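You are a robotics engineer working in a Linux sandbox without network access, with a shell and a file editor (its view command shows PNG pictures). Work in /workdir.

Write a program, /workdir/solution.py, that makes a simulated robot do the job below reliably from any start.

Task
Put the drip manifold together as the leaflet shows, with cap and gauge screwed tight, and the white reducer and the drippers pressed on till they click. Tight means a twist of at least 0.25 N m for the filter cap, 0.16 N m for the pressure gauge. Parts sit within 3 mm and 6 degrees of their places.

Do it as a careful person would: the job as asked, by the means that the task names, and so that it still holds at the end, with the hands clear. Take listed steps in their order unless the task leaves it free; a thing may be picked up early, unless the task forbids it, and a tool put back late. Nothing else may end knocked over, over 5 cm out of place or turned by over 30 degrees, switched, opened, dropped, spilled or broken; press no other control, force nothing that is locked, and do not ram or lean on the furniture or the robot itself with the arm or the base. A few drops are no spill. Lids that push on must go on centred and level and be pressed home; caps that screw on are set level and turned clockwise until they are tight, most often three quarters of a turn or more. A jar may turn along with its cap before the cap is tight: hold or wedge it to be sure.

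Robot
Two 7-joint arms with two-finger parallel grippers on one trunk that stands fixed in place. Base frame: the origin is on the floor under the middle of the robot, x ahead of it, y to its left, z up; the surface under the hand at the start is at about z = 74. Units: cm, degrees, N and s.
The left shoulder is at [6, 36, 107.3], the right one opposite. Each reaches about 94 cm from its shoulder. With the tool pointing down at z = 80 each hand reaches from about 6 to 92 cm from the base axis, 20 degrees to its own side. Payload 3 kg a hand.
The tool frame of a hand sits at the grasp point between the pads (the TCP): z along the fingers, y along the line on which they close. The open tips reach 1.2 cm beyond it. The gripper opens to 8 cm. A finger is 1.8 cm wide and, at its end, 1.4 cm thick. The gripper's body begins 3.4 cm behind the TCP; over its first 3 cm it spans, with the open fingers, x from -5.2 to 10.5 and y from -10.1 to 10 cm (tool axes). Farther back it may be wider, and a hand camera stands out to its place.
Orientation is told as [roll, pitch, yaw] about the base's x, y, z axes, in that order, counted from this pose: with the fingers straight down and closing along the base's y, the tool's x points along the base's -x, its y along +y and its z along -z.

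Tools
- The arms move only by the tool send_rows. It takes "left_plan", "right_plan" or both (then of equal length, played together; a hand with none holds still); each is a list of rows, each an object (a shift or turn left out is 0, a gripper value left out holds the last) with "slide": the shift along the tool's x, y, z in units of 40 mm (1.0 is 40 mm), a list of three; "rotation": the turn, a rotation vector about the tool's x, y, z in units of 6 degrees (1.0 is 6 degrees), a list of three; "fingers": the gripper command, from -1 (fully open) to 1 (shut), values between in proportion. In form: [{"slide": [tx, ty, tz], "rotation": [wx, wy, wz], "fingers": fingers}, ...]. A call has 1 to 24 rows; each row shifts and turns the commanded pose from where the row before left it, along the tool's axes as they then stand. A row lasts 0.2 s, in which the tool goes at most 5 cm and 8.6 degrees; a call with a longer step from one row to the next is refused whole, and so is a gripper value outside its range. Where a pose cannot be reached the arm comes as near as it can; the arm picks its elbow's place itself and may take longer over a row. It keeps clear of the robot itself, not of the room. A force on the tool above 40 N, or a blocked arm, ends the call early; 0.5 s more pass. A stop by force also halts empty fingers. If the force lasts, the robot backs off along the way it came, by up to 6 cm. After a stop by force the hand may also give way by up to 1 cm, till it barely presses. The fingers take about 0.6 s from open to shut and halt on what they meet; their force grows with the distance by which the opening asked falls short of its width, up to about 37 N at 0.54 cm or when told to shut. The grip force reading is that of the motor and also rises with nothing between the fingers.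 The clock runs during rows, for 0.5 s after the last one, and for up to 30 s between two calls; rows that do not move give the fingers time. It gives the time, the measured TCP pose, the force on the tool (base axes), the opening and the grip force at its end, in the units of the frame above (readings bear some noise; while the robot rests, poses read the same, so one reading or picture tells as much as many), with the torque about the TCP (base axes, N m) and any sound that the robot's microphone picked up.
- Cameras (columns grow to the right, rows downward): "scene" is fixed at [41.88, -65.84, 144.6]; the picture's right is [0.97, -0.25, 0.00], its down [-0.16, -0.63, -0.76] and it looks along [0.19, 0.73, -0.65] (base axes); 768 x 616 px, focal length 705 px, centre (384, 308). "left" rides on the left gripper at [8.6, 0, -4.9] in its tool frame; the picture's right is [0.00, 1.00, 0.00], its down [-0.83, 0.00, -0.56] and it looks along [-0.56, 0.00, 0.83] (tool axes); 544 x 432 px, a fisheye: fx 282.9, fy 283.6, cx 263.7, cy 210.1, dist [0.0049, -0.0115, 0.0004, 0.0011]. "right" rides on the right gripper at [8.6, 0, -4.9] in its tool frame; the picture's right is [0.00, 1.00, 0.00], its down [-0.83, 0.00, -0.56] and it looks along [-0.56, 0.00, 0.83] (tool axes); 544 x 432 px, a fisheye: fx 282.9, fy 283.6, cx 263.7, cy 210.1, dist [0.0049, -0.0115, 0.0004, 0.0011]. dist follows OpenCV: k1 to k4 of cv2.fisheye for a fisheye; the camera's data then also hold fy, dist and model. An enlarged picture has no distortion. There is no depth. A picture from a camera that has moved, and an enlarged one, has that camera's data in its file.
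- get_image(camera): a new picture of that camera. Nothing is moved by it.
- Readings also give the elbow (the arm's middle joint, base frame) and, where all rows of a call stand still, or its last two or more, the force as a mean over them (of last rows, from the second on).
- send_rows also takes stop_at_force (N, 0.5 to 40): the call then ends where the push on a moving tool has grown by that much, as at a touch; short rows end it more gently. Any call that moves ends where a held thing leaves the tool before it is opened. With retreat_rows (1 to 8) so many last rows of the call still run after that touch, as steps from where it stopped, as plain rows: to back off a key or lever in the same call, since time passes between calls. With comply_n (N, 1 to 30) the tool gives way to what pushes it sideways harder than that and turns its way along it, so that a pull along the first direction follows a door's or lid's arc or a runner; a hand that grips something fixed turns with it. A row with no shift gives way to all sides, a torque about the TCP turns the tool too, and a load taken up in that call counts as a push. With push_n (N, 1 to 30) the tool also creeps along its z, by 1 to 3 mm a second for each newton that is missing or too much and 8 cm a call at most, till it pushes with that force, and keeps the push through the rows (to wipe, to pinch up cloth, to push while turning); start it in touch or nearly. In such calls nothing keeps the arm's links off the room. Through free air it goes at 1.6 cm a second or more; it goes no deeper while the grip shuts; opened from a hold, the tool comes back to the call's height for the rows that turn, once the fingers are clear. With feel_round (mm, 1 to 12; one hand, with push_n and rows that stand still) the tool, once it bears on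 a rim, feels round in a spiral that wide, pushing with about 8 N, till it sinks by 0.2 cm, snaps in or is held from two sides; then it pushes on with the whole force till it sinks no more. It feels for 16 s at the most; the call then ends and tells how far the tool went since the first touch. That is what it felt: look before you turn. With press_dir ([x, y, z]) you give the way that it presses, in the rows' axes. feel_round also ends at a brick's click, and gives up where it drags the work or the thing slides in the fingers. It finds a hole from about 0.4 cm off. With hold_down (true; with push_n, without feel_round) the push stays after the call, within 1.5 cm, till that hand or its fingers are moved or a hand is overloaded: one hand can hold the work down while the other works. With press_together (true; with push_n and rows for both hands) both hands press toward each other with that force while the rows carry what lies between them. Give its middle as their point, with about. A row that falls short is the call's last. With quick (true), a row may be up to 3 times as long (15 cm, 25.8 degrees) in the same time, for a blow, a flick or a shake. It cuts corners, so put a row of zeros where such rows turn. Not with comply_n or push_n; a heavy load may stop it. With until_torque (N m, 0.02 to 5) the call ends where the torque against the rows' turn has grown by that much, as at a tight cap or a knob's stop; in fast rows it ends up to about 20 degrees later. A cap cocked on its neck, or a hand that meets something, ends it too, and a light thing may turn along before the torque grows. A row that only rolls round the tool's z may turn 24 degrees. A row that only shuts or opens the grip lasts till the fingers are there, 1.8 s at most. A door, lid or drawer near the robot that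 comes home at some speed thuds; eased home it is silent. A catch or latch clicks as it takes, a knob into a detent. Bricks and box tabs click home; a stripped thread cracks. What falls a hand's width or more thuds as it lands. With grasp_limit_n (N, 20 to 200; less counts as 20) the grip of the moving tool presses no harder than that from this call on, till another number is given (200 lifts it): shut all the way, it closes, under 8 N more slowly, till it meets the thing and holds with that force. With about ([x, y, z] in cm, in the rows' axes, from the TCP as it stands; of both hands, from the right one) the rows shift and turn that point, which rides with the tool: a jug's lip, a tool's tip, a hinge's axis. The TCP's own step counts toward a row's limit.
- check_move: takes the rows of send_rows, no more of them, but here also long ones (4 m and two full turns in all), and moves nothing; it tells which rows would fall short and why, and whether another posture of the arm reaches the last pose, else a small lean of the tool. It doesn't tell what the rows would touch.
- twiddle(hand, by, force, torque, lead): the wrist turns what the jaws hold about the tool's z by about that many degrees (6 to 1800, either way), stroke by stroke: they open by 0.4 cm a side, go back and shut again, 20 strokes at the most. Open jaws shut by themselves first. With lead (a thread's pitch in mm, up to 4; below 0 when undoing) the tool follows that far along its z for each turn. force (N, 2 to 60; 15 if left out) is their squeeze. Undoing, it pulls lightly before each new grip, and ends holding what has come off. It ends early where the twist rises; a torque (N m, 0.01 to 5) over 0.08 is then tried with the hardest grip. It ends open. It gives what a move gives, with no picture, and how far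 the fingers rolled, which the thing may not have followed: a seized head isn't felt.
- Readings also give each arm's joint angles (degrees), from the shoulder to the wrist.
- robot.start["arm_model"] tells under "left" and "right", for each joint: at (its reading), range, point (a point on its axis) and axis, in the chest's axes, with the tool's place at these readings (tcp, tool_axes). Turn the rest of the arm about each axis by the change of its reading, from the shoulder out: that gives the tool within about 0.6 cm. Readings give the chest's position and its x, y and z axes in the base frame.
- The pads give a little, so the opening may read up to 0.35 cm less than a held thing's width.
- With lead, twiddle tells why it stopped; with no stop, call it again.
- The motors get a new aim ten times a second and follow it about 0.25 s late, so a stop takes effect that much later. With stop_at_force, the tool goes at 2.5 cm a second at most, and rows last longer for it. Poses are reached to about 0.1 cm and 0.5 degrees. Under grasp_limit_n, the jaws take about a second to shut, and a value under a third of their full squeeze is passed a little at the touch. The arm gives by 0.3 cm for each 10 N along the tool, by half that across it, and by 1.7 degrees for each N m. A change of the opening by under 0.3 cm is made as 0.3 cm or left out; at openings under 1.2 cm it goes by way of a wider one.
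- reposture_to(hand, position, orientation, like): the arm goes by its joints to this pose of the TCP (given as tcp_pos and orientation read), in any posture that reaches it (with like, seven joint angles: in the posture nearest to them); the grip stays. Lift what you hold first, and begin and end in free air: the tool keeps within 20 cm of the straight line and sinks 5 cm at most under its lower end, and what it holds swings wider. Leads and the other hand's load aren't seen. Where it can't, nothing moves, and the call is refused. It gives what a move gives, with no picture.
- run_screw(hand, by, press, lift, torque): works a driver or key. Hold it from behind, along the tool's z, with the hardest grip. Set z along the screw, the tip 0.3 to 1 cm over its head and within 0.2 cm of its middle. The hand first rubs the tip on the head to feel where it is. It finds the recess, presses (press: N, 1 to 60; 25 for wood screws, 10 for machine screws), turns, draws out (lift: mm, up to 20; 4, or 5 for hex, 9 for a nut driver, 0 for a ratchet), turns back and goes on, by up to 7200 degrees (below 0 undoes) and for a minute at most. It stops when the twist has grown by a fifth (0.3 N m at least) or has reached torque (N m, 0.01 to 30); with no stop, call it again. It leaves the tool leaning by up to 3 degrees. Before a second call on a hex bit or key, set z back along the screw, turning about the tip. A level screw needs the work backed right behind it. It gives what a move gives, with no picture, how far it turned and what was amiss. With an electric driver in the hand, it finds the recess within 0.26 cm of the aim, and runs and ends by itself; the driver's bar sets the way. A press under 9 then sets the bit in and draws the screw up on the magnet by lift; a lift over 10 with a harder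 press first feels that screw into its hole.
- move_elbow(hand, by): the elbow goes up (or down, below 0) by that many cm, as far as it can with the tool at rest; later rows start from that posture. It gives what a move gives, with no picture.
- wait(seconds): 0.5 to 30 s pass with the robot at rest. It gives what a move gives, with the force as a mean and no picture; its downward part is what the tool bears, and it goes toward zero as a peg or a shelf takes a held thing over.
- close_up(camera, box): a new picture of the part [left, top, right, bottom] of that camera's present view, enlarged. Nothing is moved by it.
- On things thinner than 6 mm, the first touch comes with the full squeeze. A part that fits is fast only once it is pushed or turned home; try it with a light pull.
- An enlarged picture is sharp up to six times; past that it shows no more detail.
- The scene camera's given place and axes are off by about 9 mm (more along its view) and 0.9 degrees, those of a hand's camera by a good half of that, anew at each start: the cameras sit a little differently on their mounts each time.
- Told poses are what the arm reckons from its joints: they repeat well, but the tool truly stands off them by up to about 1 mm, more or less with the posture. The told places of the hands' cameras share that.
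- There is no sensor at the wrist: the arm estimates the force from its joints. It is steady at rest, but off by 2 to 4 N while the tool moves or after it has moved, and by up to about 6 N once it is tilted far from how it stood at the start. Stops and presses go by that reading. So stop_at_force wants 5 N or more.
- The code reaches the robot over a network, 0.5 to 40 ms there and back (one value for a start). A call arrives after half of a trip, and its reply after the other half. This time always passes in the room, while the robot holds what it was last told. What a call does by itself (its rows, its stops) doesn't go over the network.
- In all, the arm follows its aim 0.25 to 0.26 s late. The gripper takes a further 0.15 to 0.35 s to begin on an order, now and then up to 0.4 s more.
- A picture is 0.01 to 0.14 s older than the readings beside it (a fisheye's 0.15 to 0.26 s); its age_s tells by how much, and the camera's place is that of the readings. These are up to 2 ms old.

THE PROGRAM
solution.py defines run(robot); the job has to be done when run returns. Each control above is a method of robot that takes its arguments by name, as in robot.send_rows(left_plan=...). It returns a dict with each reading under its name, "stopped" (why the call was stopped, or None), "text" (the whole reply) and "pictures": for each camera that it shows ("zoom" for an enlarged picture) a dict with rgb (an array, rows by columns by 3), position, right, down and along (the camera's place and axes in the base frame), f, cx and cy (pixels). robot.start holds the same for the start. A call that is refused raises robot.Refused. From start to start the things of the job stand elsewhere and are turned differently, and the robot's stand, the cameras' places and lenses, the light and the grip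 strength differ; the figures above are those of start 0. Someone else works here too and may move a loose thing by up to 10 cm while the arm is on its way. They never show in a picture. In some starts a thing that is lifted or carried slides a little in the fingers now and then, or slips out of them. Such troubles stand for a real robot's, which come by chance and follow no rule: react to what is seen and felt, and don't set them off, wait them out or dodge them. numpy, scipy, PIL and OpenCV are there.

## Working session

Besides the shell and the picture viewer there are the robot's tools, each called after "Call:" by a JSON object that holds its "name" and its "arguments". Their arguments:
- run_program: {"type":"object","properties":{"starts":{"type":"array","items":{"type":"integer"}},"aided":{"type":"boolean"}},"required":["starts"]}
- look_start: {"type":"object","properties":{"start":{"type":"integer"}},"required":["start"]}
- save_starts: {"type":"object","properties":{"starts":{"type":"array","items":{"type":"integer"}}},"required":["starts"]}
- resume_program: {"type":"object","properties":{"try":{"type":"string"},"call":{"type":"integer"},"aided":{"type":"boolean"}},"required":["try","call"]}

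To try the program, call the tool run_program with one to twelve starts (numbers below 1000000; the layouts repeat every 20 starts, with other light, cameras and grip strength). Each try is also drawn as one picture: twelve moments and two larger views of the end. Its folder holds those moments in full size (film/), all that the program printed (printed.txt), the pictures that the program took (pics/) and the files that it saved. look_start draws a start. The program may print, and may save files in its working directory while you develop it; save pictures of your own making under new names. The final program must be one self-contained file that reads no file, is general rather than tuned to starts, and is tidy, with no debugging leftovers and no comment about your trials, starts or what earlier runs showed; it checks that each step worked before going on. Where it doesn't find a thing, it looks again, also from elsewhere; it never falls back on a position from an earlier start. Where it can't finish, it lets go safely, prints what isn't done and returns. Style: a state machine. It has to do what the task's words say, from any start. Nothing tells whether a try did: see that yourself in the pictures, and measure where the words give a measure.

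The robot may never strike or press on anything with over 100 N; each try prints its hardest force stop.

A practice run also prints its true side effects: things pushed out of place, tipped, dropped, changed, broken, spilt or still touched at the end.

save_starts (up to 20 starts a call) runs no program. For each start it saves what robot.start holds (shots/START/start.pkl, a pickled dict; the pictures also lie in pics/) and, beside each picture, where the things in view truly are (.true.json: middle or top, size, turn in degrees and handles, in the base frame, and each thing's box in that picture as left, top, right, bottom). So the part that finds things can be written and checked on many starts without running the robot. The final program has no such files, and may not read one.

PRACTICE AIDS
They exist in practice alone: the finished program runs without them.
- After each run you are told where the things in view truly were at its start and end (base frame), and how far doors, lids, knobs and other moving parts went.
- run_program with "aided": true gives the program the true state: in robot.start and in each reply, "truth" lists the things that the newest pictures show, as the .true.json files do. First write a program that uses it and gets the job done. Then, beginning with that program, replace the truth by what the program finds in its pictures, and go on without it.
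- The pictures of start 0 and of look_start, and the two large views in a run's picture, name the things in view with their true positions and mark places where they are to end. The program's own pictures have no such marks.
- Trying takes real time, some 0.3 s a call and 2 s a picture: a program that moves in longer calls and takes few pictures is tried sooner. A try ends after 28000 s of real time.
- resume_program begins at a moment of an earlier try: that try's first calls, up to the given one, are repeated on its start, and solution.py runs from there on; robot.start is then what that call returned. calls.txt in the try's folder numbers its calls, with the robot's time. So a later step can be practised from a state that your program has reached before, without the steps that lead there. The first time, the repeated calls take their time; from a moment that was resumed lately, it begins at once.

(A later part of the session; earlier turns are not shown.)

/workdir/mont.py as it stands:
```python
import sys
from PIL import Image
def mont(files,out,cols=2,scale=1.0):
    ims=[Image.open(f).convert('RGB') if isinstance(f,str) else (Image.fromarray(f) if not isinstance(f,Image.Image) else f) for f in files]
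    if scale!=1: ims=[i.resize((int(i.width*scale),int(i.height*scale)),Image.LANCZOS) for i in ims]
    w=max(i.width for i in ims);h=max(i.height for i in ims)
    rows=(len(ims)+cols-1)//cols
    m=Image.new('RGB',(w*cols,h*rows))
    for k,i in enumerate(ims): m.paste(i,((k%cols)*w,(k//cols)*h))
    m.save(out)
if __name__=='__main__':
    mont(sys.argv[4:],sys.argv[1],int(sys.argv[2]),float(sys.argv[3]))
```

```bash
cd /workdir; sed -n 1,330p src/70_job.py
```

```text
# ---------------------------------------------------------------- the job

SURVEY_POSES = [(56, 17, 108, 0, 12), (52, 42, 106, 0, 18), (73, 40, 106, -25, 0)]
NOOKS = [(8, -3), (7, 12), (6, 25), (3, -22), (-1, -9), (-9, 6), (18, -24), (14, 38), (-14, -34), (-16, 44)]
SETBACKS_PER_STEP = 12
THREAD = 1080.0


class Progress:
    """How the present step has gone so far."""

    def __init__(self):
        self.setbacks, self.moves, self.retries = 0.0, 0, 0
        self.errand, self.turned, self.felt, self.sighting = None, 0.0, False, None


class Job:
    """The state machine: each state is the method of its name, and gives the next state."""

    def __init__(self, robot):
        self.rig, self.bench = Rig(robot), Bench(step.kind for step in STEPS)
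        self.steps, self.progress = list(STEPS), Progress()
        self.views, self.early = [], None
        self.seats, self.grasp, self.hand, self.seat = [], None, None, None
        self.troubles = (Trouble, robot.Refused)
        for hand in self.rig.hands:
            hand.gain = colour_gain(View(robot.start["pictures"][hand.name], hand))
            self.views.append(self.rig.view(hand, robot.start["pictures"][hand.name]))

    @property
    def step(self):
        return self.steps[0]

    def run(self):
        state = State.SURVEY
        while state is not State.DONE:
            try:
                log('==', state.name, self.step.kind.name if self.steps else '')  #DEV
                state = getattr(self, state.name.lower())()
            except self.troubles as trouble:
                print("trouble in %s: %s" % (state.name, trouble))
                self.progress.setbacks += 1
                state = State.RECOVER
            if self.progress.setbacks > SETBACKS_PER_STEP and state is not State.DONE:
                state = State.FINISH

    # ---- getting about

    def obstacles(self, hand):
        return self.bench.solids() + hand.other.solids(1.0)

    def travel(self, hand, goal, width=None):
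        """Go round what is in the way; the fingers go to the width meanwhile, if there is room for that."""
        solids, wider = self.obstacles(hand), max(hand.width, width or 0)
        roomy = width and min(hand_room(pose, wider, solids) for pose in (hand.order, goal)) > 1
        if width and not roomy and width < hand.width:
            self.rig.grip(hand, width)
        goals = plan_route(hand, goal, wider if roomy else hand.width, solids)
        if not goals:
            hand.mishaps.append(goal)
            raise Trouble("the %s hand has no free way" % hand.name)
        self.rig.move(hand, *goals, width=width if roomy else None)
        if width and abs(hand.width - width) > 0.35:
            self.rig.grip(hand, width)

    def park(self, hand):
        if gap_between(hand.pose, hand.park)[0] > 1:
            self.travel(hand, hand.park, None if hand.load else 8.0)
        self.rig.untwist(hand)

    def take_over(self, hand):
        """This hand works next; the other one keeps out of its way."""
        self.hand, self.bench.manifold = hand, hand.manifold or self.bench.manifold
        self.park(hand.other)

    # ---- finding things

    def survey(self):
        """Look at the whole table with both hands."""
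        for hand in self.rig.hands if self.bench.manifold else ():
            self.park(hand)
        shift = (-3.0, 2.0, 1.5) * np.array(self.progress.setbacks % 3)
        for x, y, z, yaw, tilt in SURVEY_POSES:
            self.move_both({hand: Frame(np.add((x, y, z), shift) * (1, hand.side, 1), aim(yaw * hand.side, tilt))
                            for hand in self.rig.hands})
            self.views += [self.rig.look(hand) for hand in self.rig.hands]
        self.move_both({hand: hand.park for hand in self.rig.hands})
        return State.MAP if all(hand.manifold for hand in self.rig.hands) else State.CALIBRATE

    def move_both(self, goals):
        stopped = self.rig.send({hand: hand.through([goal]) + [goal] * 3 for hand, goal in goals.items()},
                                width=8.0)
        if stopped:
            raise Trouble(stopped)

    def calibrate(self):
        """Find the manifold; its sockets then tell each hand where its camera sits and where the manifold is."""
        likeness, manifold = max((match_sockets(view, (70, -5), (20, 34), range(-16, 17, 4), 0.2)
                                  for view in self.views), key=lambda found: found[0])
        log('manifold %.2f' % likeness, manifold.p)  #DEV
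        if likeness < 0.45:
            raise Trouble("the manifold is not in sight")
        self.bench.manifold = manifold
        self.bench.find_slabs(self.views)
        for hand in self.rig.hands:
            self.take_over(hand)
            marks, target = [], manifold(SOCKET_TOP * EZ)
            for swerve, tilt in ((-60, 5), (0, 18), (60, 5)):
                poses = (facing(target, hand.bearing(target) + swerve * (1 - k / 40), tilt - k, 24 + k / 2)
                         for k in range(int(self.progress.setbacks), 40))
                for pose in poses:
                    if hand.reaches(pose, 1.5) and pose.p[2] > TABLE + 17 and hand_room(pose, 8.0, self.obstacles(hand)) > 2.5:
                        self.travel(hand, pose)
                        marks += socket_marks(self.rig.zoom(hand, manifold(corners((-5, -7, 5), (5, 7, 6)))), manifold)
                        self.views += [self.rig.look(hand)] if swerve else []
                        break
            if len(marks) < 10:
                raise Trouble("the sockets don't show clearly")
            mount, manifold, _ = solve_mount(marks, [], manifold)
            pads = pad_marks([view for view in self.views if view.hand is hand], mount)
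            mount, manifold, misfit = solve_mount(marks, pads, manifold)
            log('calibrated', len(marks), len(pads), manifold.p, mount.p, round(misfit, 3))  #DEV
            if misfit > 0.03:
                raise Trouble("the views of the sockets don't agree")
            hand.mount, hand.manifold = mount, manifold
        self.bench.find_slabs(self.views)
        return State.MAP

    def map(self):
        self.bench.find_loose(self.views)
        self.bench.loose = [part for part in self.bench.loose if part.support]
        self.views = []
        return State.CHOOSE

    def search(self):
        """Look closely into the nooks in which the survey may miss a part."""
        kind = self.step.kind
        self.bench.fallen.add(kind)
        for x, y in NOOKS:
            spot = self.bench.manifold((x, y, 1))
            hand = max(self.rig.hands, key=lambda hand: hand.slack(Frame(spot, aim())))
            self.take_over(hand)
            points = spot + corners((-2, -4, 0), (2, 4, 0.5))
            for pose in itertools.islice(plan_viewpoints(hand, spot, points, self.obstacles(hand)), 1):
                self.travel(hand, pose, 8.0)
                self.bench.find_loose([self.rig.look(hand)], (spot[:2], (18, 18)))
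            if self.bench.of_kind(kind):
                return State.CHOOSE
        self.progress.setbacks += 3
        raise Trouble("no %s is to be found" % kind.name)

    def choose(self):
        """Settle which part is taken next, by which hand and how."""
        if not self.steps:
            return State.FINISH
        if not self.bench.of_kind(self.step.kind):
            return State.SEARCH
        self.seats = plan_seats(self.rig.hands, self.step, self.bench.solids())
        if self.early is None:
            self.early = list(filter(None, map(self.early_grasp, self.bench.loose)))
        parts, early = self.bench.of_kind(self.step.kind) if self.seats else [], None
        if self.early:
            early = self.early.pop()
            parts = [min(self.bench.loose, key=lambda part: np.linalg.norm(part.frame.p - early.part.frame.p))]
        self.grasp = self.plan(self.rig.hands, parts, early) or self.make_room(parts)
        log('chosen', self.grasp)  #DEV
        return State.LOOK

    def plan(self, hands, parts, former=None):
        seats = self.seats if all(part.kind is self.step.kind for part in parts) else []
        return plan_grasp(hands, parts, seats, self.bench, 8 + 4 * self.progress.moves, former)

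    def early_grasp(self, part):
        """A grasp by which to move the part now, if the parts that are fitted before it will shut it in."""
        earlier = itertools.takewhile(lambda step: step.kind is not part.kind, self.steps)
        steps = [*earlier, next(step for step in self.steps if step.kind is part.kind)]
        steps = steps if part.kind in (RED, GREEN, YELLOW) else steps[:-1]
        added = [solid for step in steps for solid in step.kind.solids(Frame(self.bench.manifold(step.place)))]
        if part.kind is SEAL or room(part.frame.p, added, 14) > 13:
            return None
        later = plan_move(self.rig.hands, part, self.bench.fixed() + added)
        if later and later.cost < 7:
            return None
        now = plan_move(self.rig.hands, part, self.bench.solids(part), later if later and later.cost > 12 else None)
        return now if now and (not later or later.cost > min(12, now.cost + 2)) else None

    def make_room(self, parts):
        """A grasp on a neighbour that keeps the hands from the parts, or from their place."""
        spots = [part.frame.p for part in parts] or [self.bench.manifold(self.step.place)]
        gaps = {part: min(np.linalg.norm(part.frame.p - spot) for spot in spots)
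                for part in self.bench.loose if part not in parts and not on_post(part)}
        for part in sorted(gaps, key=gaps.get):
            grasp = gaps[part] < 12 and plan_move(self.rig.hands, part, self.bench.solids(part))
            if grasp:
                return grasp
        self.progress.setbacks += 3
        raise Trouble("no hand can get at the %s" % self.step.kind.name)

    def look(self):
        """See the chosen part and what lies round it from close by, and plan the grasp anew."""
        hand, known = self.grasp.hand, self.grasp.part
        kind, views, found = known.kind, [], []
        self.take_over(hand)
        poses = plan_viewpoints(hand, known.frame.p, known.frame(kind.skin[::7]),
                                self.bench.solids(known) + hand.other.solids(1.0), tool_yaw(self.grasp.pose))
        for pose in itertools.islice(poses, 3):
            self.travel(hand, pose, 8.0)
            views.append(self.rig.look(hand))
            self.bench.find_loose(views, (known.frame.p[:2], (14, 14)))
            found = [part for part in self.bench.of_kind(kind) if part.support]
            if found:
                break
        if not found:
            self.lose(kind, "is no longer where it was")
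        part = min(found, key=lambda part: np.linalg.norm(part.frame.p - known.frame.p))
        self.bench.refit_rack(views[-1])
        self.sharpen(hand, part)
        if np.linalg.norm(part.frame.p - known.frame.p) > 1.0:
            self.progress.setbacks += 0.25
            return State.CHOOSE
        self.grasp = self.plan([hand], [part], self.grasp)
        log('planned', self.grasp)  #DEV
        if not self.grasp:
            raise Trouble("the %s hand can't get at the %s" % (hand.name, kind.name))
        return State.PICK

    def sharpen(self, hand, part):
        """Correct the part's frame from an enlarged picture; False if the part should show but doesn't."""
        view = self.rig.zoom(hand, part.kind.box(part.frame, 0.9), self.bench.solids(part))
        if view.shows(part.frame(part.kind.skin)).mean() < 0.45:
            log('hidden')  #DEV
            return True
        support, frame = locate_resting(part.kind, part.frame, [view], 0.2, (0.3, 0.2, 0.12, 0.08, 0.05), 0.5)
        log('sharpen %.2f' % support, frame.p - part.frame.p, 'turn %.1f' % angle_between(frame.axis, part.frame.axis), frame.p, frame.axis)  #DEV
        if support < 0.4 or np.linalg.norm(frame.p - part.frame.p) > 0.6:
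            return False
        part.frame = frame
        return True

    # ---- handling a part

    def pick(self):
        """Take the part, and make sure by the opening that the fingers hold it as planned."""
        rig, grasp = self.rig, self.grasp
        hand, part, before = grasp.hand, grasp.part, grasp.part.frame
        self.travel(hand, grasp.pose.moved(HOVER * EZ), grasp.width)
        if not self.sharpen(hand, part):
            self.progress.setbacks += 0.5
            return State.LOOK
        turned = turn(EZ, heading(part.frame.axis) - heading(before.axis) if abs(before.axis[2]) < 0.9 else 0)
        pose = Frame((*part.frame.p[:2], before.p[2]) + turned @ (grasp.pose.p - before.p), turned @ grasp.pose.R)
        if on_post(part):
            pose.p[2] = TABLE + SEAL.rests[0].height + SEAL.grips.hold
        rig.move(hand, pose.moved((HOVER - 0.6) * EZ))
        if rig.feel(hand, pose, force=7, step=0.5) > 0.3:
            hand.mishaps.append(pose)
            raise Trouble("the fingers met something on the way to the %s" % part.kind.name)
        rig.shut(hand)
        held = (hand.pose if part.kind is SEAL else straddle(part, hand.pose)[0]).inverse() @ part.frame
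        if on_post(part):
            narrowest, widest, held.p[2] = 1.0, 4.2, 1.08
            self.strip_seal(hand, pose)
        elif grasp.then is State.SET_DOWN:
            narrowest, widest = 0.3, grasp.span + 0.4
        else:
            narrowest, widest = max(0.3, grasp.span - 0.45), grasp.span + 0.3
        if not narrowest < hand.width < widest:
            hand.mishaps.append(pose)
            rig.release(hand, grasp.width)
            raise Trouble("the fingers missed the %s" % part.kind.name)
        hand.load, hand.held, self.seat, self.progress.errand = part, held, grasp.seat, grasp.then
        self.bench.loose.remove(part)
        rig.move(hand, pose.moved(HOVER * EZ), step=1.2)
        return grasp.then

    def strip_seal(self, hand, pose):
        """Draw the pinched seal just over the boss of its post, where it folds flat between the fingers."""
        for lift in (0.64, 0.95):
            self.rig.send({hand: [pose.moved((lift - 0.32) * EZ)] + [pose.moved(lift * EZ)] * 5}, free=False)
            self.rig.wait(0.7)
            log('strip', hand)  #DEV
            if hand.width < 4.2:
                break

    def set_down(self):
        """Put the load where there is room for a better grasp."""
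        hand = self.hand
        part, picker = hand.load, None
        if part.kind is self.step.kind and self.seats:
            fitter = min(self.seats, key=lambda seat: seat.cost).hand
            picker = fitter if part.kind is SEAL or (hand.pose @ hand.held).axis[2] > 0.9 else fitter.other
        width = 6.2 if part.kind is SEAL and hand.width > 1.0 else min(8.0, max(1.6, hand.width + 1.5))
        pose = plan_set_down(hand, hand.pose.R, width, self.obstacles(hand), picker)
        if not pose:
            raise Trouble("there is no room to set the %s down" % part.kind.name)
        self.travel(hand, pose.moved(1.5 * EZ))
        self.rig.feel(hand, pose.moved(-0.03 * EZ), step=0.35)
        part.frame = hand.pose @ hand.held
        self.rig.release(hand, width)
        self.bench.loose.append(part)
        if part.kind is self.step.kind:
            self.progress.moves += 1
            self.progress.setbacks += 0.5
        self.rig.move(hand, hand.pose.moved((HOVER + 1) * EZ), step=1.5)
        return State.CHOOSE

    def see_load(self, hand):
        """Look how the part lies in the fingers by now."""
        kind = hand.load.kind
        view = self.rig.zoom(hand, kind.box(hand.pose @ hand.held, 1.0))
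        support, held = find_in_hand(kind, hand.held, view)
        shift, degrees = np.linalg.norm(held.p - hand.held.p), angle_between(held.axis, hand.held.axis)
        log('in hand %.2f' % support, held.p - hand.held.p, 'turn %.1f' % degrees, held.p, held.axis)  #DEV
        if support > 0.4:
            hand.held = blend(hand.held, held, 1.0 if shift > 0.2 or degrees > 3 else 0.5)

    def hand_over(self):
        """The other hand takes the part along its axis."""
        rig, giver, taker = self.rig, self.hand, self.hand.other
        part, kind, hold = giver.load, giver.load.kind, usual_hold(giver.load.kind, self.seat.tilt)
        meeting, axes = plan_meeting(giver, self.seat.tilt, self.bench.solids())
        self.travel(giver, meeting)
        self.see_load(giver)
        frame = giver.pose @ giver.held

        def taking():
            return Frame(frame((0, 0, kind.grips.hold)), swing(axes @ hold.axis, frame.axis) @ axes)

        self.travel(taker, taking().slid((0, 0, -6 - kind.ends[1])), open_width(kind) + 0.6)
        rig.move(taker, taking().slid((0, 0, -2.5 - kind.ends[1])), step=2.5)
```

```bash
cd /workdir; sed -n 330,610p src/70_job.py
```

```text
        rig.move(taker, taking().slid((0, 0, -2.5 - kind.ends[1])), step=2.5)
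        for _ in range(3):
            rig.check_load(giver)
            view = rig.zoom(taker, kind.box(frame, 0.9))
            support, seen = locate(kind.shaded, frame, [view], 0.15 * np.eye(3),
                                   3 * np.array([axes[:, 1], np.cross(axes[:, 1], frame.axis)]),
                                   (0.4, 0.3, 0.2, 0.1, 0.06, 0.04))
            log('by taker %.2f' % support, seen.p - frame.p, 'turn %.1f' % angle_between(seen.axis, frame.axis))  #DEV
            if support > 0.4:
                frame = seen
                break
            self.see_load(giver)
            frame = giver.pose @ giver.held
        else:
            raise Trouble("the %s doesn't show to the other hand" % kind.name)
        rig.move(taker, taking().slid((0, 0, -2.4)), step=1.5)
        if rig.feel(taker, taking(), force=7, step=0.5) > 0.35:
            raise Trouble("the hands met before the %s was between the fingers" % kind.name)
        rig.shut(taker)
        if not holds_for_fitting(taker, kind):
            rig.grip(taker, open_width(kind) + 0.6)
            rig.check_load(giver)
            raise Trouble("the other hand missed the %s" % kind.name)
        taker.load, taker.held, giver.load = part, taker.pose.inverse() @ frame, None
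        taker.held.p[1], self.progress.errand = 0, State.BRING
        rig.grip(giver, giver.width + 2.2)
        rig.move(giver, giver.pose.slid((0, 0, -8)), step=2)
        self.take_over(taker)
        return State.BRING

    def bring(self):
        """Set the part on its place, till it bears; the camera tells least well how far off it is, so try about that."""
        rig, hand, step = self.rig, self.hand, self.step
        for farther in (0.0, 0.25, -0.25):
            seat = self.seat = plan_seat(hand, step, hand.held, self.bench.solids()) or self.seat
            self.travel(hand, seat_pose(hand, step, hand.held, seat.yaws[0], step.entry + 0.8))
            self.see_load(hand)
            held, rig.sounds, self.progress.turned = hand.held.moved(farther * EX), "", 0.0
            rig.move(hand, seat_pose(hand, step, held, seat.yaws[0], step.entry), step=0.6)
            lowest = step.touch - (0.0 if step.then is State.LAY else 0.4)
            rig.feel(hand, seat_pose(hand, step, held, seat.yaws[0], lowest), step=0.35)
            height = self.height(hand)
            log('bears at %.2f' % height)  #DEV
            if height < step.touch + 0.35:
                hand.held = held
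                return step.then
            rig.move(hand, hand.pose.moved((step.entry + 0.8 - height) * EZ), step=0.6)
        raise Trouble("the %s doesn't go onto its place" % step.kind.name)

    def height(self, hand):
        """How high the held part is above its place."""
        return (hand.pose(hand.held.p) - hand.manifold(self.step.place))[2]

    # ---- fastening a part

    def let_go(self):
        self.rig.release(self.hand, open_width(self.step.kind))
        return State.CHECK

    def lay(self):
        """Let the seal fall round the filter and the neck."""
        self.rig.release(self.hand, open_width(SEAL))
        self.rig.wait(0.6)
        return State.CHECK

    def tamp(self):
        """Centre a seal that hangs askew between the fingers, and press it down with their tips."""
        rig, hand = self.rig, self.hand
        self.progress.setbacks += 2
        high = -self.progress.sighting.axis
        pose = plan_tamping(hand, self.step, heading(high), self.bench.solids())
        if not pose:
            raise Trouble("the hand can't get at the seal")
        self.travel(hand, pose.moved(5.5 * EZ), 6.6)
        rig.feel(hand, pose.moved(0.1 * EZ))
        for width in (4.8, 6.2):
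            rig.grip(hand, width)
        rig.move(hand, pose.moved(4.5 * EZ), step=1.5)
        rig.grip(hand, 4.15)
        rig.feel(hand, pose.moved(0.45 * EZ), step=0.35)
        rig.release(hand, 5.6)
        return State.CHECK

    def screw(self):
        """Turn the part clockwise, stroke by stroke, till it resists with well over the twist asked.

        The grip is so light that it slips before the thread can strip.
        """
        hand, step, progress = self.hand, self.step, self.progress
        resists = tight = False
        while not tight and progress.turned < 2 * THREAD:
            if hand.yaw(hand.pose) < self.seat.yaws[-1] + 25:
                self.grip_anew(0)
            before, due = hand.yaw(hand.pose), THREAD - progress.turned
            if resists:
                resists, twist = False, self.twist()
                tight = twist > 1.25 * step.torque
                if tight:
                    print("the %s resists with %.2f N m" % (step.kind.name, twist))
            else:
                stopped = self.roll(max(self.seat.yaws[-1], before - max(due + 10, 30)), self.height(hand) - 0.25,
                                    due - 100, free=False, until_torque=0.15 + 1.5 * step.torque)
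                resists = bool(stopped) or before - hand.yaw(hand.pose) > due
                log('stroke %.0f total %.0f' % (before - hand.yaw(hand.pose), progress.turned + before - hand.yaw(hand.pose)), hand, (stopped or '')[:70])  #DEV
            progress.turned += max(10, before - hand.yaw(hand.pose))
        self.rig.release(hand, open_width(step.kind))
        return State.CHECK if tight and progress.turned > 270 else State.UNSCREW

    def twist(self):
        """The twist with which the part resists: the mean of a few tries, each against the eased hand's reading."""
        hand, twists = self.hand, []
        for _ in range(4):
            self.roll(hand.yaw(hand.pose) - 5.5, self.height(hand), free=False)
            straining = hand.moment[2]
            self.rig.send({hand: [hand.pose] * 3}, free=False)
            twists.append(straining - hand.moment[2])
        log('twists', np.array(twists), np.mean(twists).round(2), hand)  #DEV
        return np.mean(twists)

    def roll(self, goal, height, quick=math.inf, **options):
        """Turn the hand about the axis of the part's place to this yaw; so many degrees of it may go quickly."""
        hand = self.hand
        yaws = [hand.yaw(hand.pose)]
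        straight = np.allclose([*hand.held.p[:2], *hand.held.axis[:2]], 0)
        while abs(goal - yaws[-1]) > 0.1:
            left, done = abs(goal - yaws[-1]), abs(yaws[-1] - yaws[0])
            sweep = min(left, 20 if straight and 5 < done < quick and left > 24 else 7.5)
            yaws.append(yaws[-1] + math.copysign(sweep, goal - yaws[-1]))
        poses = [seat_pose(hand, self.step, hand.held, yaw, height) for yaw in yaws + yaws[-1:] * 2]
        return self.rig.send({hand: hand.path(hand.order, poses[0]) + poses[1:]}, **options)

    def grip_anew(self, end):
        """Let go of the part on its thread, and take it again at this end of the hand's sweep."""
        hand, step = self.hand, self.step
        self.rig.release(hand, open_width(step.kind))
        hand.held = usual_hold(step.kind, min(HOLD_TILTS, key=lambda tilt: abs(tilt - self.seat.tilt)))
        self.seat = plan_seat(hand, step, hand.held, self.bench.solids()) or self.seat
        self.roll(self.seat.yaws[end], step.touch * np.clip(1 - self.progress.turned / THREAD, 0, 1))
        self.rig.shut(hand)
        if not holds_for_fitting(hand, step.kind):
            self.rig.release(hand, open_width(step.kind))
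            self.lose(step.kind, "is not on its thread")

    def unscrew(self):
        """Take off a part that has jammed or doesn't bite, so that it can be set on afresh."""
        hand, step, progress = self.hand, self.step, self.progress
        progress.setbacks += 3
        progress.turned = min(progress.turned, THREAD)
        while progress.turned > -45:
            self.grip_anew(-1)
            self.rig.shut(hand, 200)
            self.roll(self.seat.yaws[0], self.height(hand) + 0.1, free=False)
            progress.turned -= self.seat.yaws[0] - self.seat.yaws[-1]
        if self.rig.feel(hand, hand.pose.moved(step.entry * EZ), force=8) > 0.3:
            progress.turned = THREAD / 2
            self.rig.release(hand, open_width(step.kind))
            return State.UNSCREW
        hand.load = Part(step.kind, hand.pose @ hand.held)
        self.rig.shut(hand)
        return State.BRING

    def press(self):
        """Push the part down, a little harder each time, till it clicks; with no click, a light pull has to tell."""
        rig, hand = self.rig, self.hand
        rig.shut(hand, 200)
        start, idle = hand.order, hand.force[2]
        for depth in np.arange(0.7, 2.3, 0.25):
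            stopped = rig.send({hand: hand.through([start.moved(-depth * EZ)], 0.5)}, free=False)
            log('press %.1f height %.2f' % (depth, self.height(hand)), hand, stopped or '')  #DEV
            if "snap" in rig.sounds or stopped or hand.force[2] - idle > 30:
                break
        if "snap" not in rig.sounds:
            rig.send({hand: [hand.pose]}, free=False)
            if rig.feel(hand, hand.pose.moved(0.6 * EZ), step=0.15) < 0.35:
                raise Trouble("the %s did not click" % self.step.kind.name)
        rig.release(hand, open_width(self.step.kind))
        return State.CHECK

    def check(self):
        """See that the part sits in its place."""
        rig, hand, step = self.rig, self.hand, self.step
        home, solids = Frame(hand.manifold(step.place)), self.bench.solids()
        rig.move(hand, hand.pose.moved(max(4.0, step.kind.ends[1] + 2) * EZ), step=1.8)
        others = plan_viewpoints(hand, home.p, home(step.kind.skin[::7]), self.obstacles(hand))
        views = []
        for pose in itertools.chain([None], itertools.islice(others, 1)):
            if pose:
                self.travel(hand, pose, 8.0)
            views.append(rig.zoom(hand, step.kind.box(home, 2.5 if step.kind is SEAL else 1.2), solids))
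            support, frame = find_on_seat(step.kind, home, views)
            shift, lean = np.linalg.norm(frame.p - home.p), angle_between(frame.axis, EZ)
            log('check %.2f' % support, frame.p - home.p, 'lean %.1f' % lean)  #DEV
            if self.progress.felt or support > 0.55 and shift < (0.4 if step.then is State.LET_GO else 0.3) and lean < 6:
                self.bench.fitted.append(Part(step.kind, home))
                self.steps.pop(0)
                self.progress = Progress()
                return State.CHOOSE
        if step.kind is not SEAL:
            return State.REGRIP
        if support < 0.5:
            self.lose(SEAL, "is not round the neck")
        self.progress.sighting = frame
        return State.TAMP

    def regrip(self):
        """Feel for a part that doesn't show well on its place, and fasten it once more."""
        rig, hand, step = self.rig, self.hand, self.step
        hold = usual_hold(step.kind, self.seat.tilt)
        pose = seat_pose(hand, step, hold, self.seat.yaws[0], 0.0)
        self.travel(hand, pose.moved((step.kind.ends[1] + 2.5) * EZ), open_width(step.kind))
        rig.feel(hand, pose)
        rig.shut(hand)
        if not holds_for_fitting(hand, step.kind):
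            rig.release(hand, open_width(step.kind))
            self.lose(step.kind, "is not on its place")
        hand.load, hand.held, self.progress.felt = Part(step.kind, pose @ hold), hold, True
        return step.then

    # ---- when things go wrong, and the end

    def lose(self, kind, how):
        self.bench.fallen.add(kind)
        self.bench.astray = True
        raise Trouble("the %s %s" % (kind.name, how))

    def withdraw(self):
        """Find out what the hands still hold, and bring them clear, the empty one first."""
        for hand in self.rig.hands:
            hand.order = hand.pose
            if hand.load:
                self.rig.shut(hand)
            if hand.load and hand.width < EMPTY:
                self.bench.fallen.add(hand.load.kind)
                self.bench.astray, hand.load = True, None
        for hand in sorted(self.rig.hands, key=lambda hand: hand.load is not None):
            if self.bench.manifold and gap_between(hand.pose, hand.park)[0] > 1:
                near = np.linalg.norm(hand.pose.p - hand.other.pose.p) < 15
                self.rig.send({hand: hand.through([hand.pose.moved(-6 * hand.pose.axis if near else HOVER * EZ)], 1.5)})
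                self.park(hand)

    def recover(self):
        """Begin the errand anew if a hand still has its part; look afresh if something has fallen or strayed."""
        self.withdraw()
        self.progress.felt = False
        for hand in self.rig.hands:
            if hand.load:
                self.take_over(hand)
                errand, self.progress.retries = self.progress.errand, self.progress.retries + 1
                return errand if self.progress.retries % 3 else State.SET_DOWN
        if self.bench.astray or not all(hand.manifold for hand in self.rig.hands):
            self.bench.astray = False
            return State.SURVEY
        return State.CHOOSE

    def put_away(self):
        for hand in self.rig.hands:
            if hand.load:
                self.take_over(hand)
                self.set_down()

    def finish(self):
        """Leave the hands empty and clear, and tell what isn't done."""
        for action in (self.withdraw, self.put_away, self.put_away, self.withdraw):
            try:
                action()
            except self.troubles as trouble:
                print("trouble in FINISH:", trouble)
        if self.steps:
            print("Not fitted:", ", ".join(step.kind.name for step in self.steps))
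        else:
            print("The manifold is put together.")
        return State.DONE


def run(robot):
    Job(robot).run()
```

```bash
cd /workdir; cat build.py dev.py; cat mkq.py; ls src exp; ls runs | tail -20; ls runs/026_start105 | head
```

```text
# build.py [final] [extra files]: makes solution.py
import sys,glob
src=''.join(open(f).read() for f in sorted(glob.glob('/workdir/src/[0-9]*.py')))
if 'final' in sys.argv[1:]:
    src=''.join(l for l in src.splitlines(True) if not l.rstrip().endswith('#DEV'))
else:
    src+='\n\n'+''.join(open(f).read() for f in sys.argv[1:]+['/workdir/exp/hook.py'])
compile(src,'solution.py','exec'); open('/workdir/solution.py','w').write(src); print(len(src.splitlines()),'lines')
import pickle, glob, json, sys, numpy as np, cv2
from mont import mont
np.set_printoptions(precision=3, suppress=True, linewidth=200)
for f in sorted(glob.glob('/workdir/src/[0-9]*.py')): exec(compile(open(f).read(),f,'exec'))
def draw(view,shape,q,im=None,col=(255,0,255),k=1):
    if im is None: im=cv2.resize(np.clip(view.rgb,0,255).astype(np.uint8),None,fx=k,fy=k,interpolation=cv2.INTER_CUBIC)
    uv=view.pixels(q)
    for c,a,b,t,n in shape.outline(uv,3):
        P=q[a]*(1-t)+q[b]*t
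        if not len(P): continue
        ok=view.shows(view.camera(P))
        for (u,v),o in zip((view.pixels(P)+0.5)*k-0.5,ok):
            if abs(u)<5000 and abs(v)<5000: cv2.circle(im,(int(round(u*16)),int(round(v*16))),int(max(10,np.ptp(uv,axis=0).max()*k*16/300)),col if o else (0,255,255),-1,cv2.LINE_AA,4)
    return im
def crop(im,uv,pad=20,size=384):
    lo=uv.min(0)-pad;hi=uv.max(0)+pad;c=(lo+hi)/2;s=(hi-lo).max()/size
    M=np.array([[s,0,c[0]-s*size/2],[0,s,c[1]-s*size/2]])
    return cv2.warpAffine(im,M,(size,size),flags=cv2.INTER_LINEAR|cv2.WARP_INVERSE_MAP)
def shots(run):
    S=pickle.load(open(f'/workdir/runs/{run}/shots.pkl','rb'))
    return S
def mkview(s,hand=None,screens=True):
    p=dict(s); p['rgb']=cv2.imdecode(s['png'],1)
    h=None
    if s['cam']!='scene':
        h=hand or Hand(s['cam'],1 if s['cam']=='left' else -1)
        if hand is None: h.mount=Frame(*s['mount']); h.gain=s['gain']
        a,b,w=s['poses'][s['cam']]; h.pose=Frame(a,b); h.width=w
    v=View(p,h,[Box(Frame(a,b),-h_,h_) for a,b,h_ in s['screens']] if screens else [])
    v.poses={h:Frame(a,b) for h,(a,b,w) in s['poses'].items()}; v.widths={h:w for h,(a,b,w) in s['poses'].items()}; v.cam=s['cam']; v.who=s['who']
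    return v
def truth(start):
    T={}
    for c in ['scene','left','right']:
        for t in json.load(open(f'/workdir/shots/{start%20}/pics/000_{c}.true.json'))['things']: T[(t['name'],tuple(t['centre']))]=t
    return list(T.values())
def hands_for(start):
    import os
    run='007_start%d'%start if start<10 else '008_start%d'%start
    C=pickle.load(open(f'/workdir/runs/{run}/calib.pkl','rb')); H={}
    for n,(p,R,mp,mR,g) in C.items():
        h=Hand(n,1 if n=='left' else -1); h.mount=Frame(p,R); h.manifold=Frame(mp,mR); h.gain=g; H[n]=h
    return H,run
VERBOSE=False
def log(*a):
    if VERBOSE: print(*a)
def bench_for(start):
    """Bench built from the saved survey (cached)."""
    import os
    H,run=hands_for(start); f=f'/workdir/v/bench{start}.pkl'
    b=Bench([s.kind for s in STEPS]); b.manifold=H['left'].manifold
    K={k.name:k for k in (RED,GREEN,YELLOW,FILTER,SEAL,CAP,GAUGE,REDUCER,RACK,STAND,LEAFLET)}
    if os.path.exists(f):
        sl,lo=pickle.load(open(f,'rb'))
        b.slabs={K[n]:Frame(p,R) for n,p,R in sl}; b.loose=[Part(K[n],Frame(p,R)) for n,p,R in lo]
    else:
        V=[mkview(x,H.get(x['cam'])) for x in shots(run)]; V=[v for v in V if v.lens is not None]
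        b.find_slabs(V[2:8]); b.find_loose(V)
        pickle.dump(([(k.name,x.p,x.R) for k,x in b.slabs.items()],[(p.kind.name,p.frame.p,p.frame.R) for p in b.loose]),open(f,'wb'))
    for h in H.values(): h.pose=h.order=h.park; h.width=8.0
    H["left"].other,H["right"].other=H["right"],H["left"]
    return b,(H['left'],H['right'])
# mkq.py exp_file: dev build that begins at CHOOSE, with saved calibration and survey (starts 0-19 only)
import sys,pickle,subprocess
cal={}
for s in range(20):
    run='007_start%d'%s if s<10 else '008_start%d'%s
    C=pickle.load(open(f'/workdir/runs/{run}/calib.pkl','rb')); st=pickle.load(open(f'/workdir/shots/{s}/start.pkl','rb'))
    sl,lo=pickle.load(open(f'/workdir/v/bench{s}.pkl','rb'))
    cal[round(st['pictures']['scene']['f'],2),round(st['pictures']['scene']['position'][0],1)]=(s,{n:[x.tolist() for x in v] for n,v in C.items()},[(n,p.tolist(),R.tolist()) for n,p,R in sl],[(n,p.tolist(),R.tolist()) for n,p,R in lo])
open('v/cal.py','w').write('CAL=%r\n'%cal+'''
def preload(job):
    p=job.rig.robot.start['pictures']['scene']; s,C,sl,lo=CAL[round(p['f'],2),round(p['position'][0],1)]
    for h in job.rig.hands:
        a=C[h.name]; h.mount=Frame(a[0],a[1]); h.manifold=Frame(a[2],a[3]); h.gain=np.array(a[4])
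    K={k.name:k for k in (RED,GREEN,YELLOW,FILTER,SEAL,CAP,GAUGE,REDUCER,RACK,STAND,LEAFLET)}; b=job.bench
    b.manifold=job.rig.left.manifold; b.slabs={K[n]:Frame(p,R) for n,p,R in sl}; b.loose=[Part(K[n],Frame(p,R)) for n,p,R in lo]
    job.views=[]; job.move_both({h:h.park for h in job.rig.hands})
    return s
def drive(job,state,until=(State.DONE,)):
    while state not in until and state is not State.DONE:
        try:
            log('==',state.name,job.step.kind.name if job.steps else '')
            state=getattr(job,state.name.lower())()
        except job.troubles as trouble:
            print("trouble in %s: %s"%(state.name,trouble)); job.progress.setbacks+=1; state=State.RECOVER
        if job.progress.setbacks>5 and state is not State.DONE: state=State.FINISH
    return state
''')
subprocess.run(['python3','build.py','v/cal.py',sys.argv[1]])
exp:
e1.py
e2.py
e3.py
e4.py
e5.py
e6.py
e7.py
hook.py
q1.py
q2.py
r1.py
tools.py

src:
10_geom.py
20_view.py
30_rig.py
40_manifold.py
50_things.py
60_plan.py
70_job.py
019_start17
020_start10
020_start16
020_start17
021_start11
022_start2
023_start2
024_start6
025_start0
025_start15
025_start5
025_start6
026_start105
026_start107
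026_start110
026_start115
027_start10
027_start15
027_start5
027_start7
calls.txt
film
film.png
log.txt
pics
printed.txt
shots.pkl
solution.py
```

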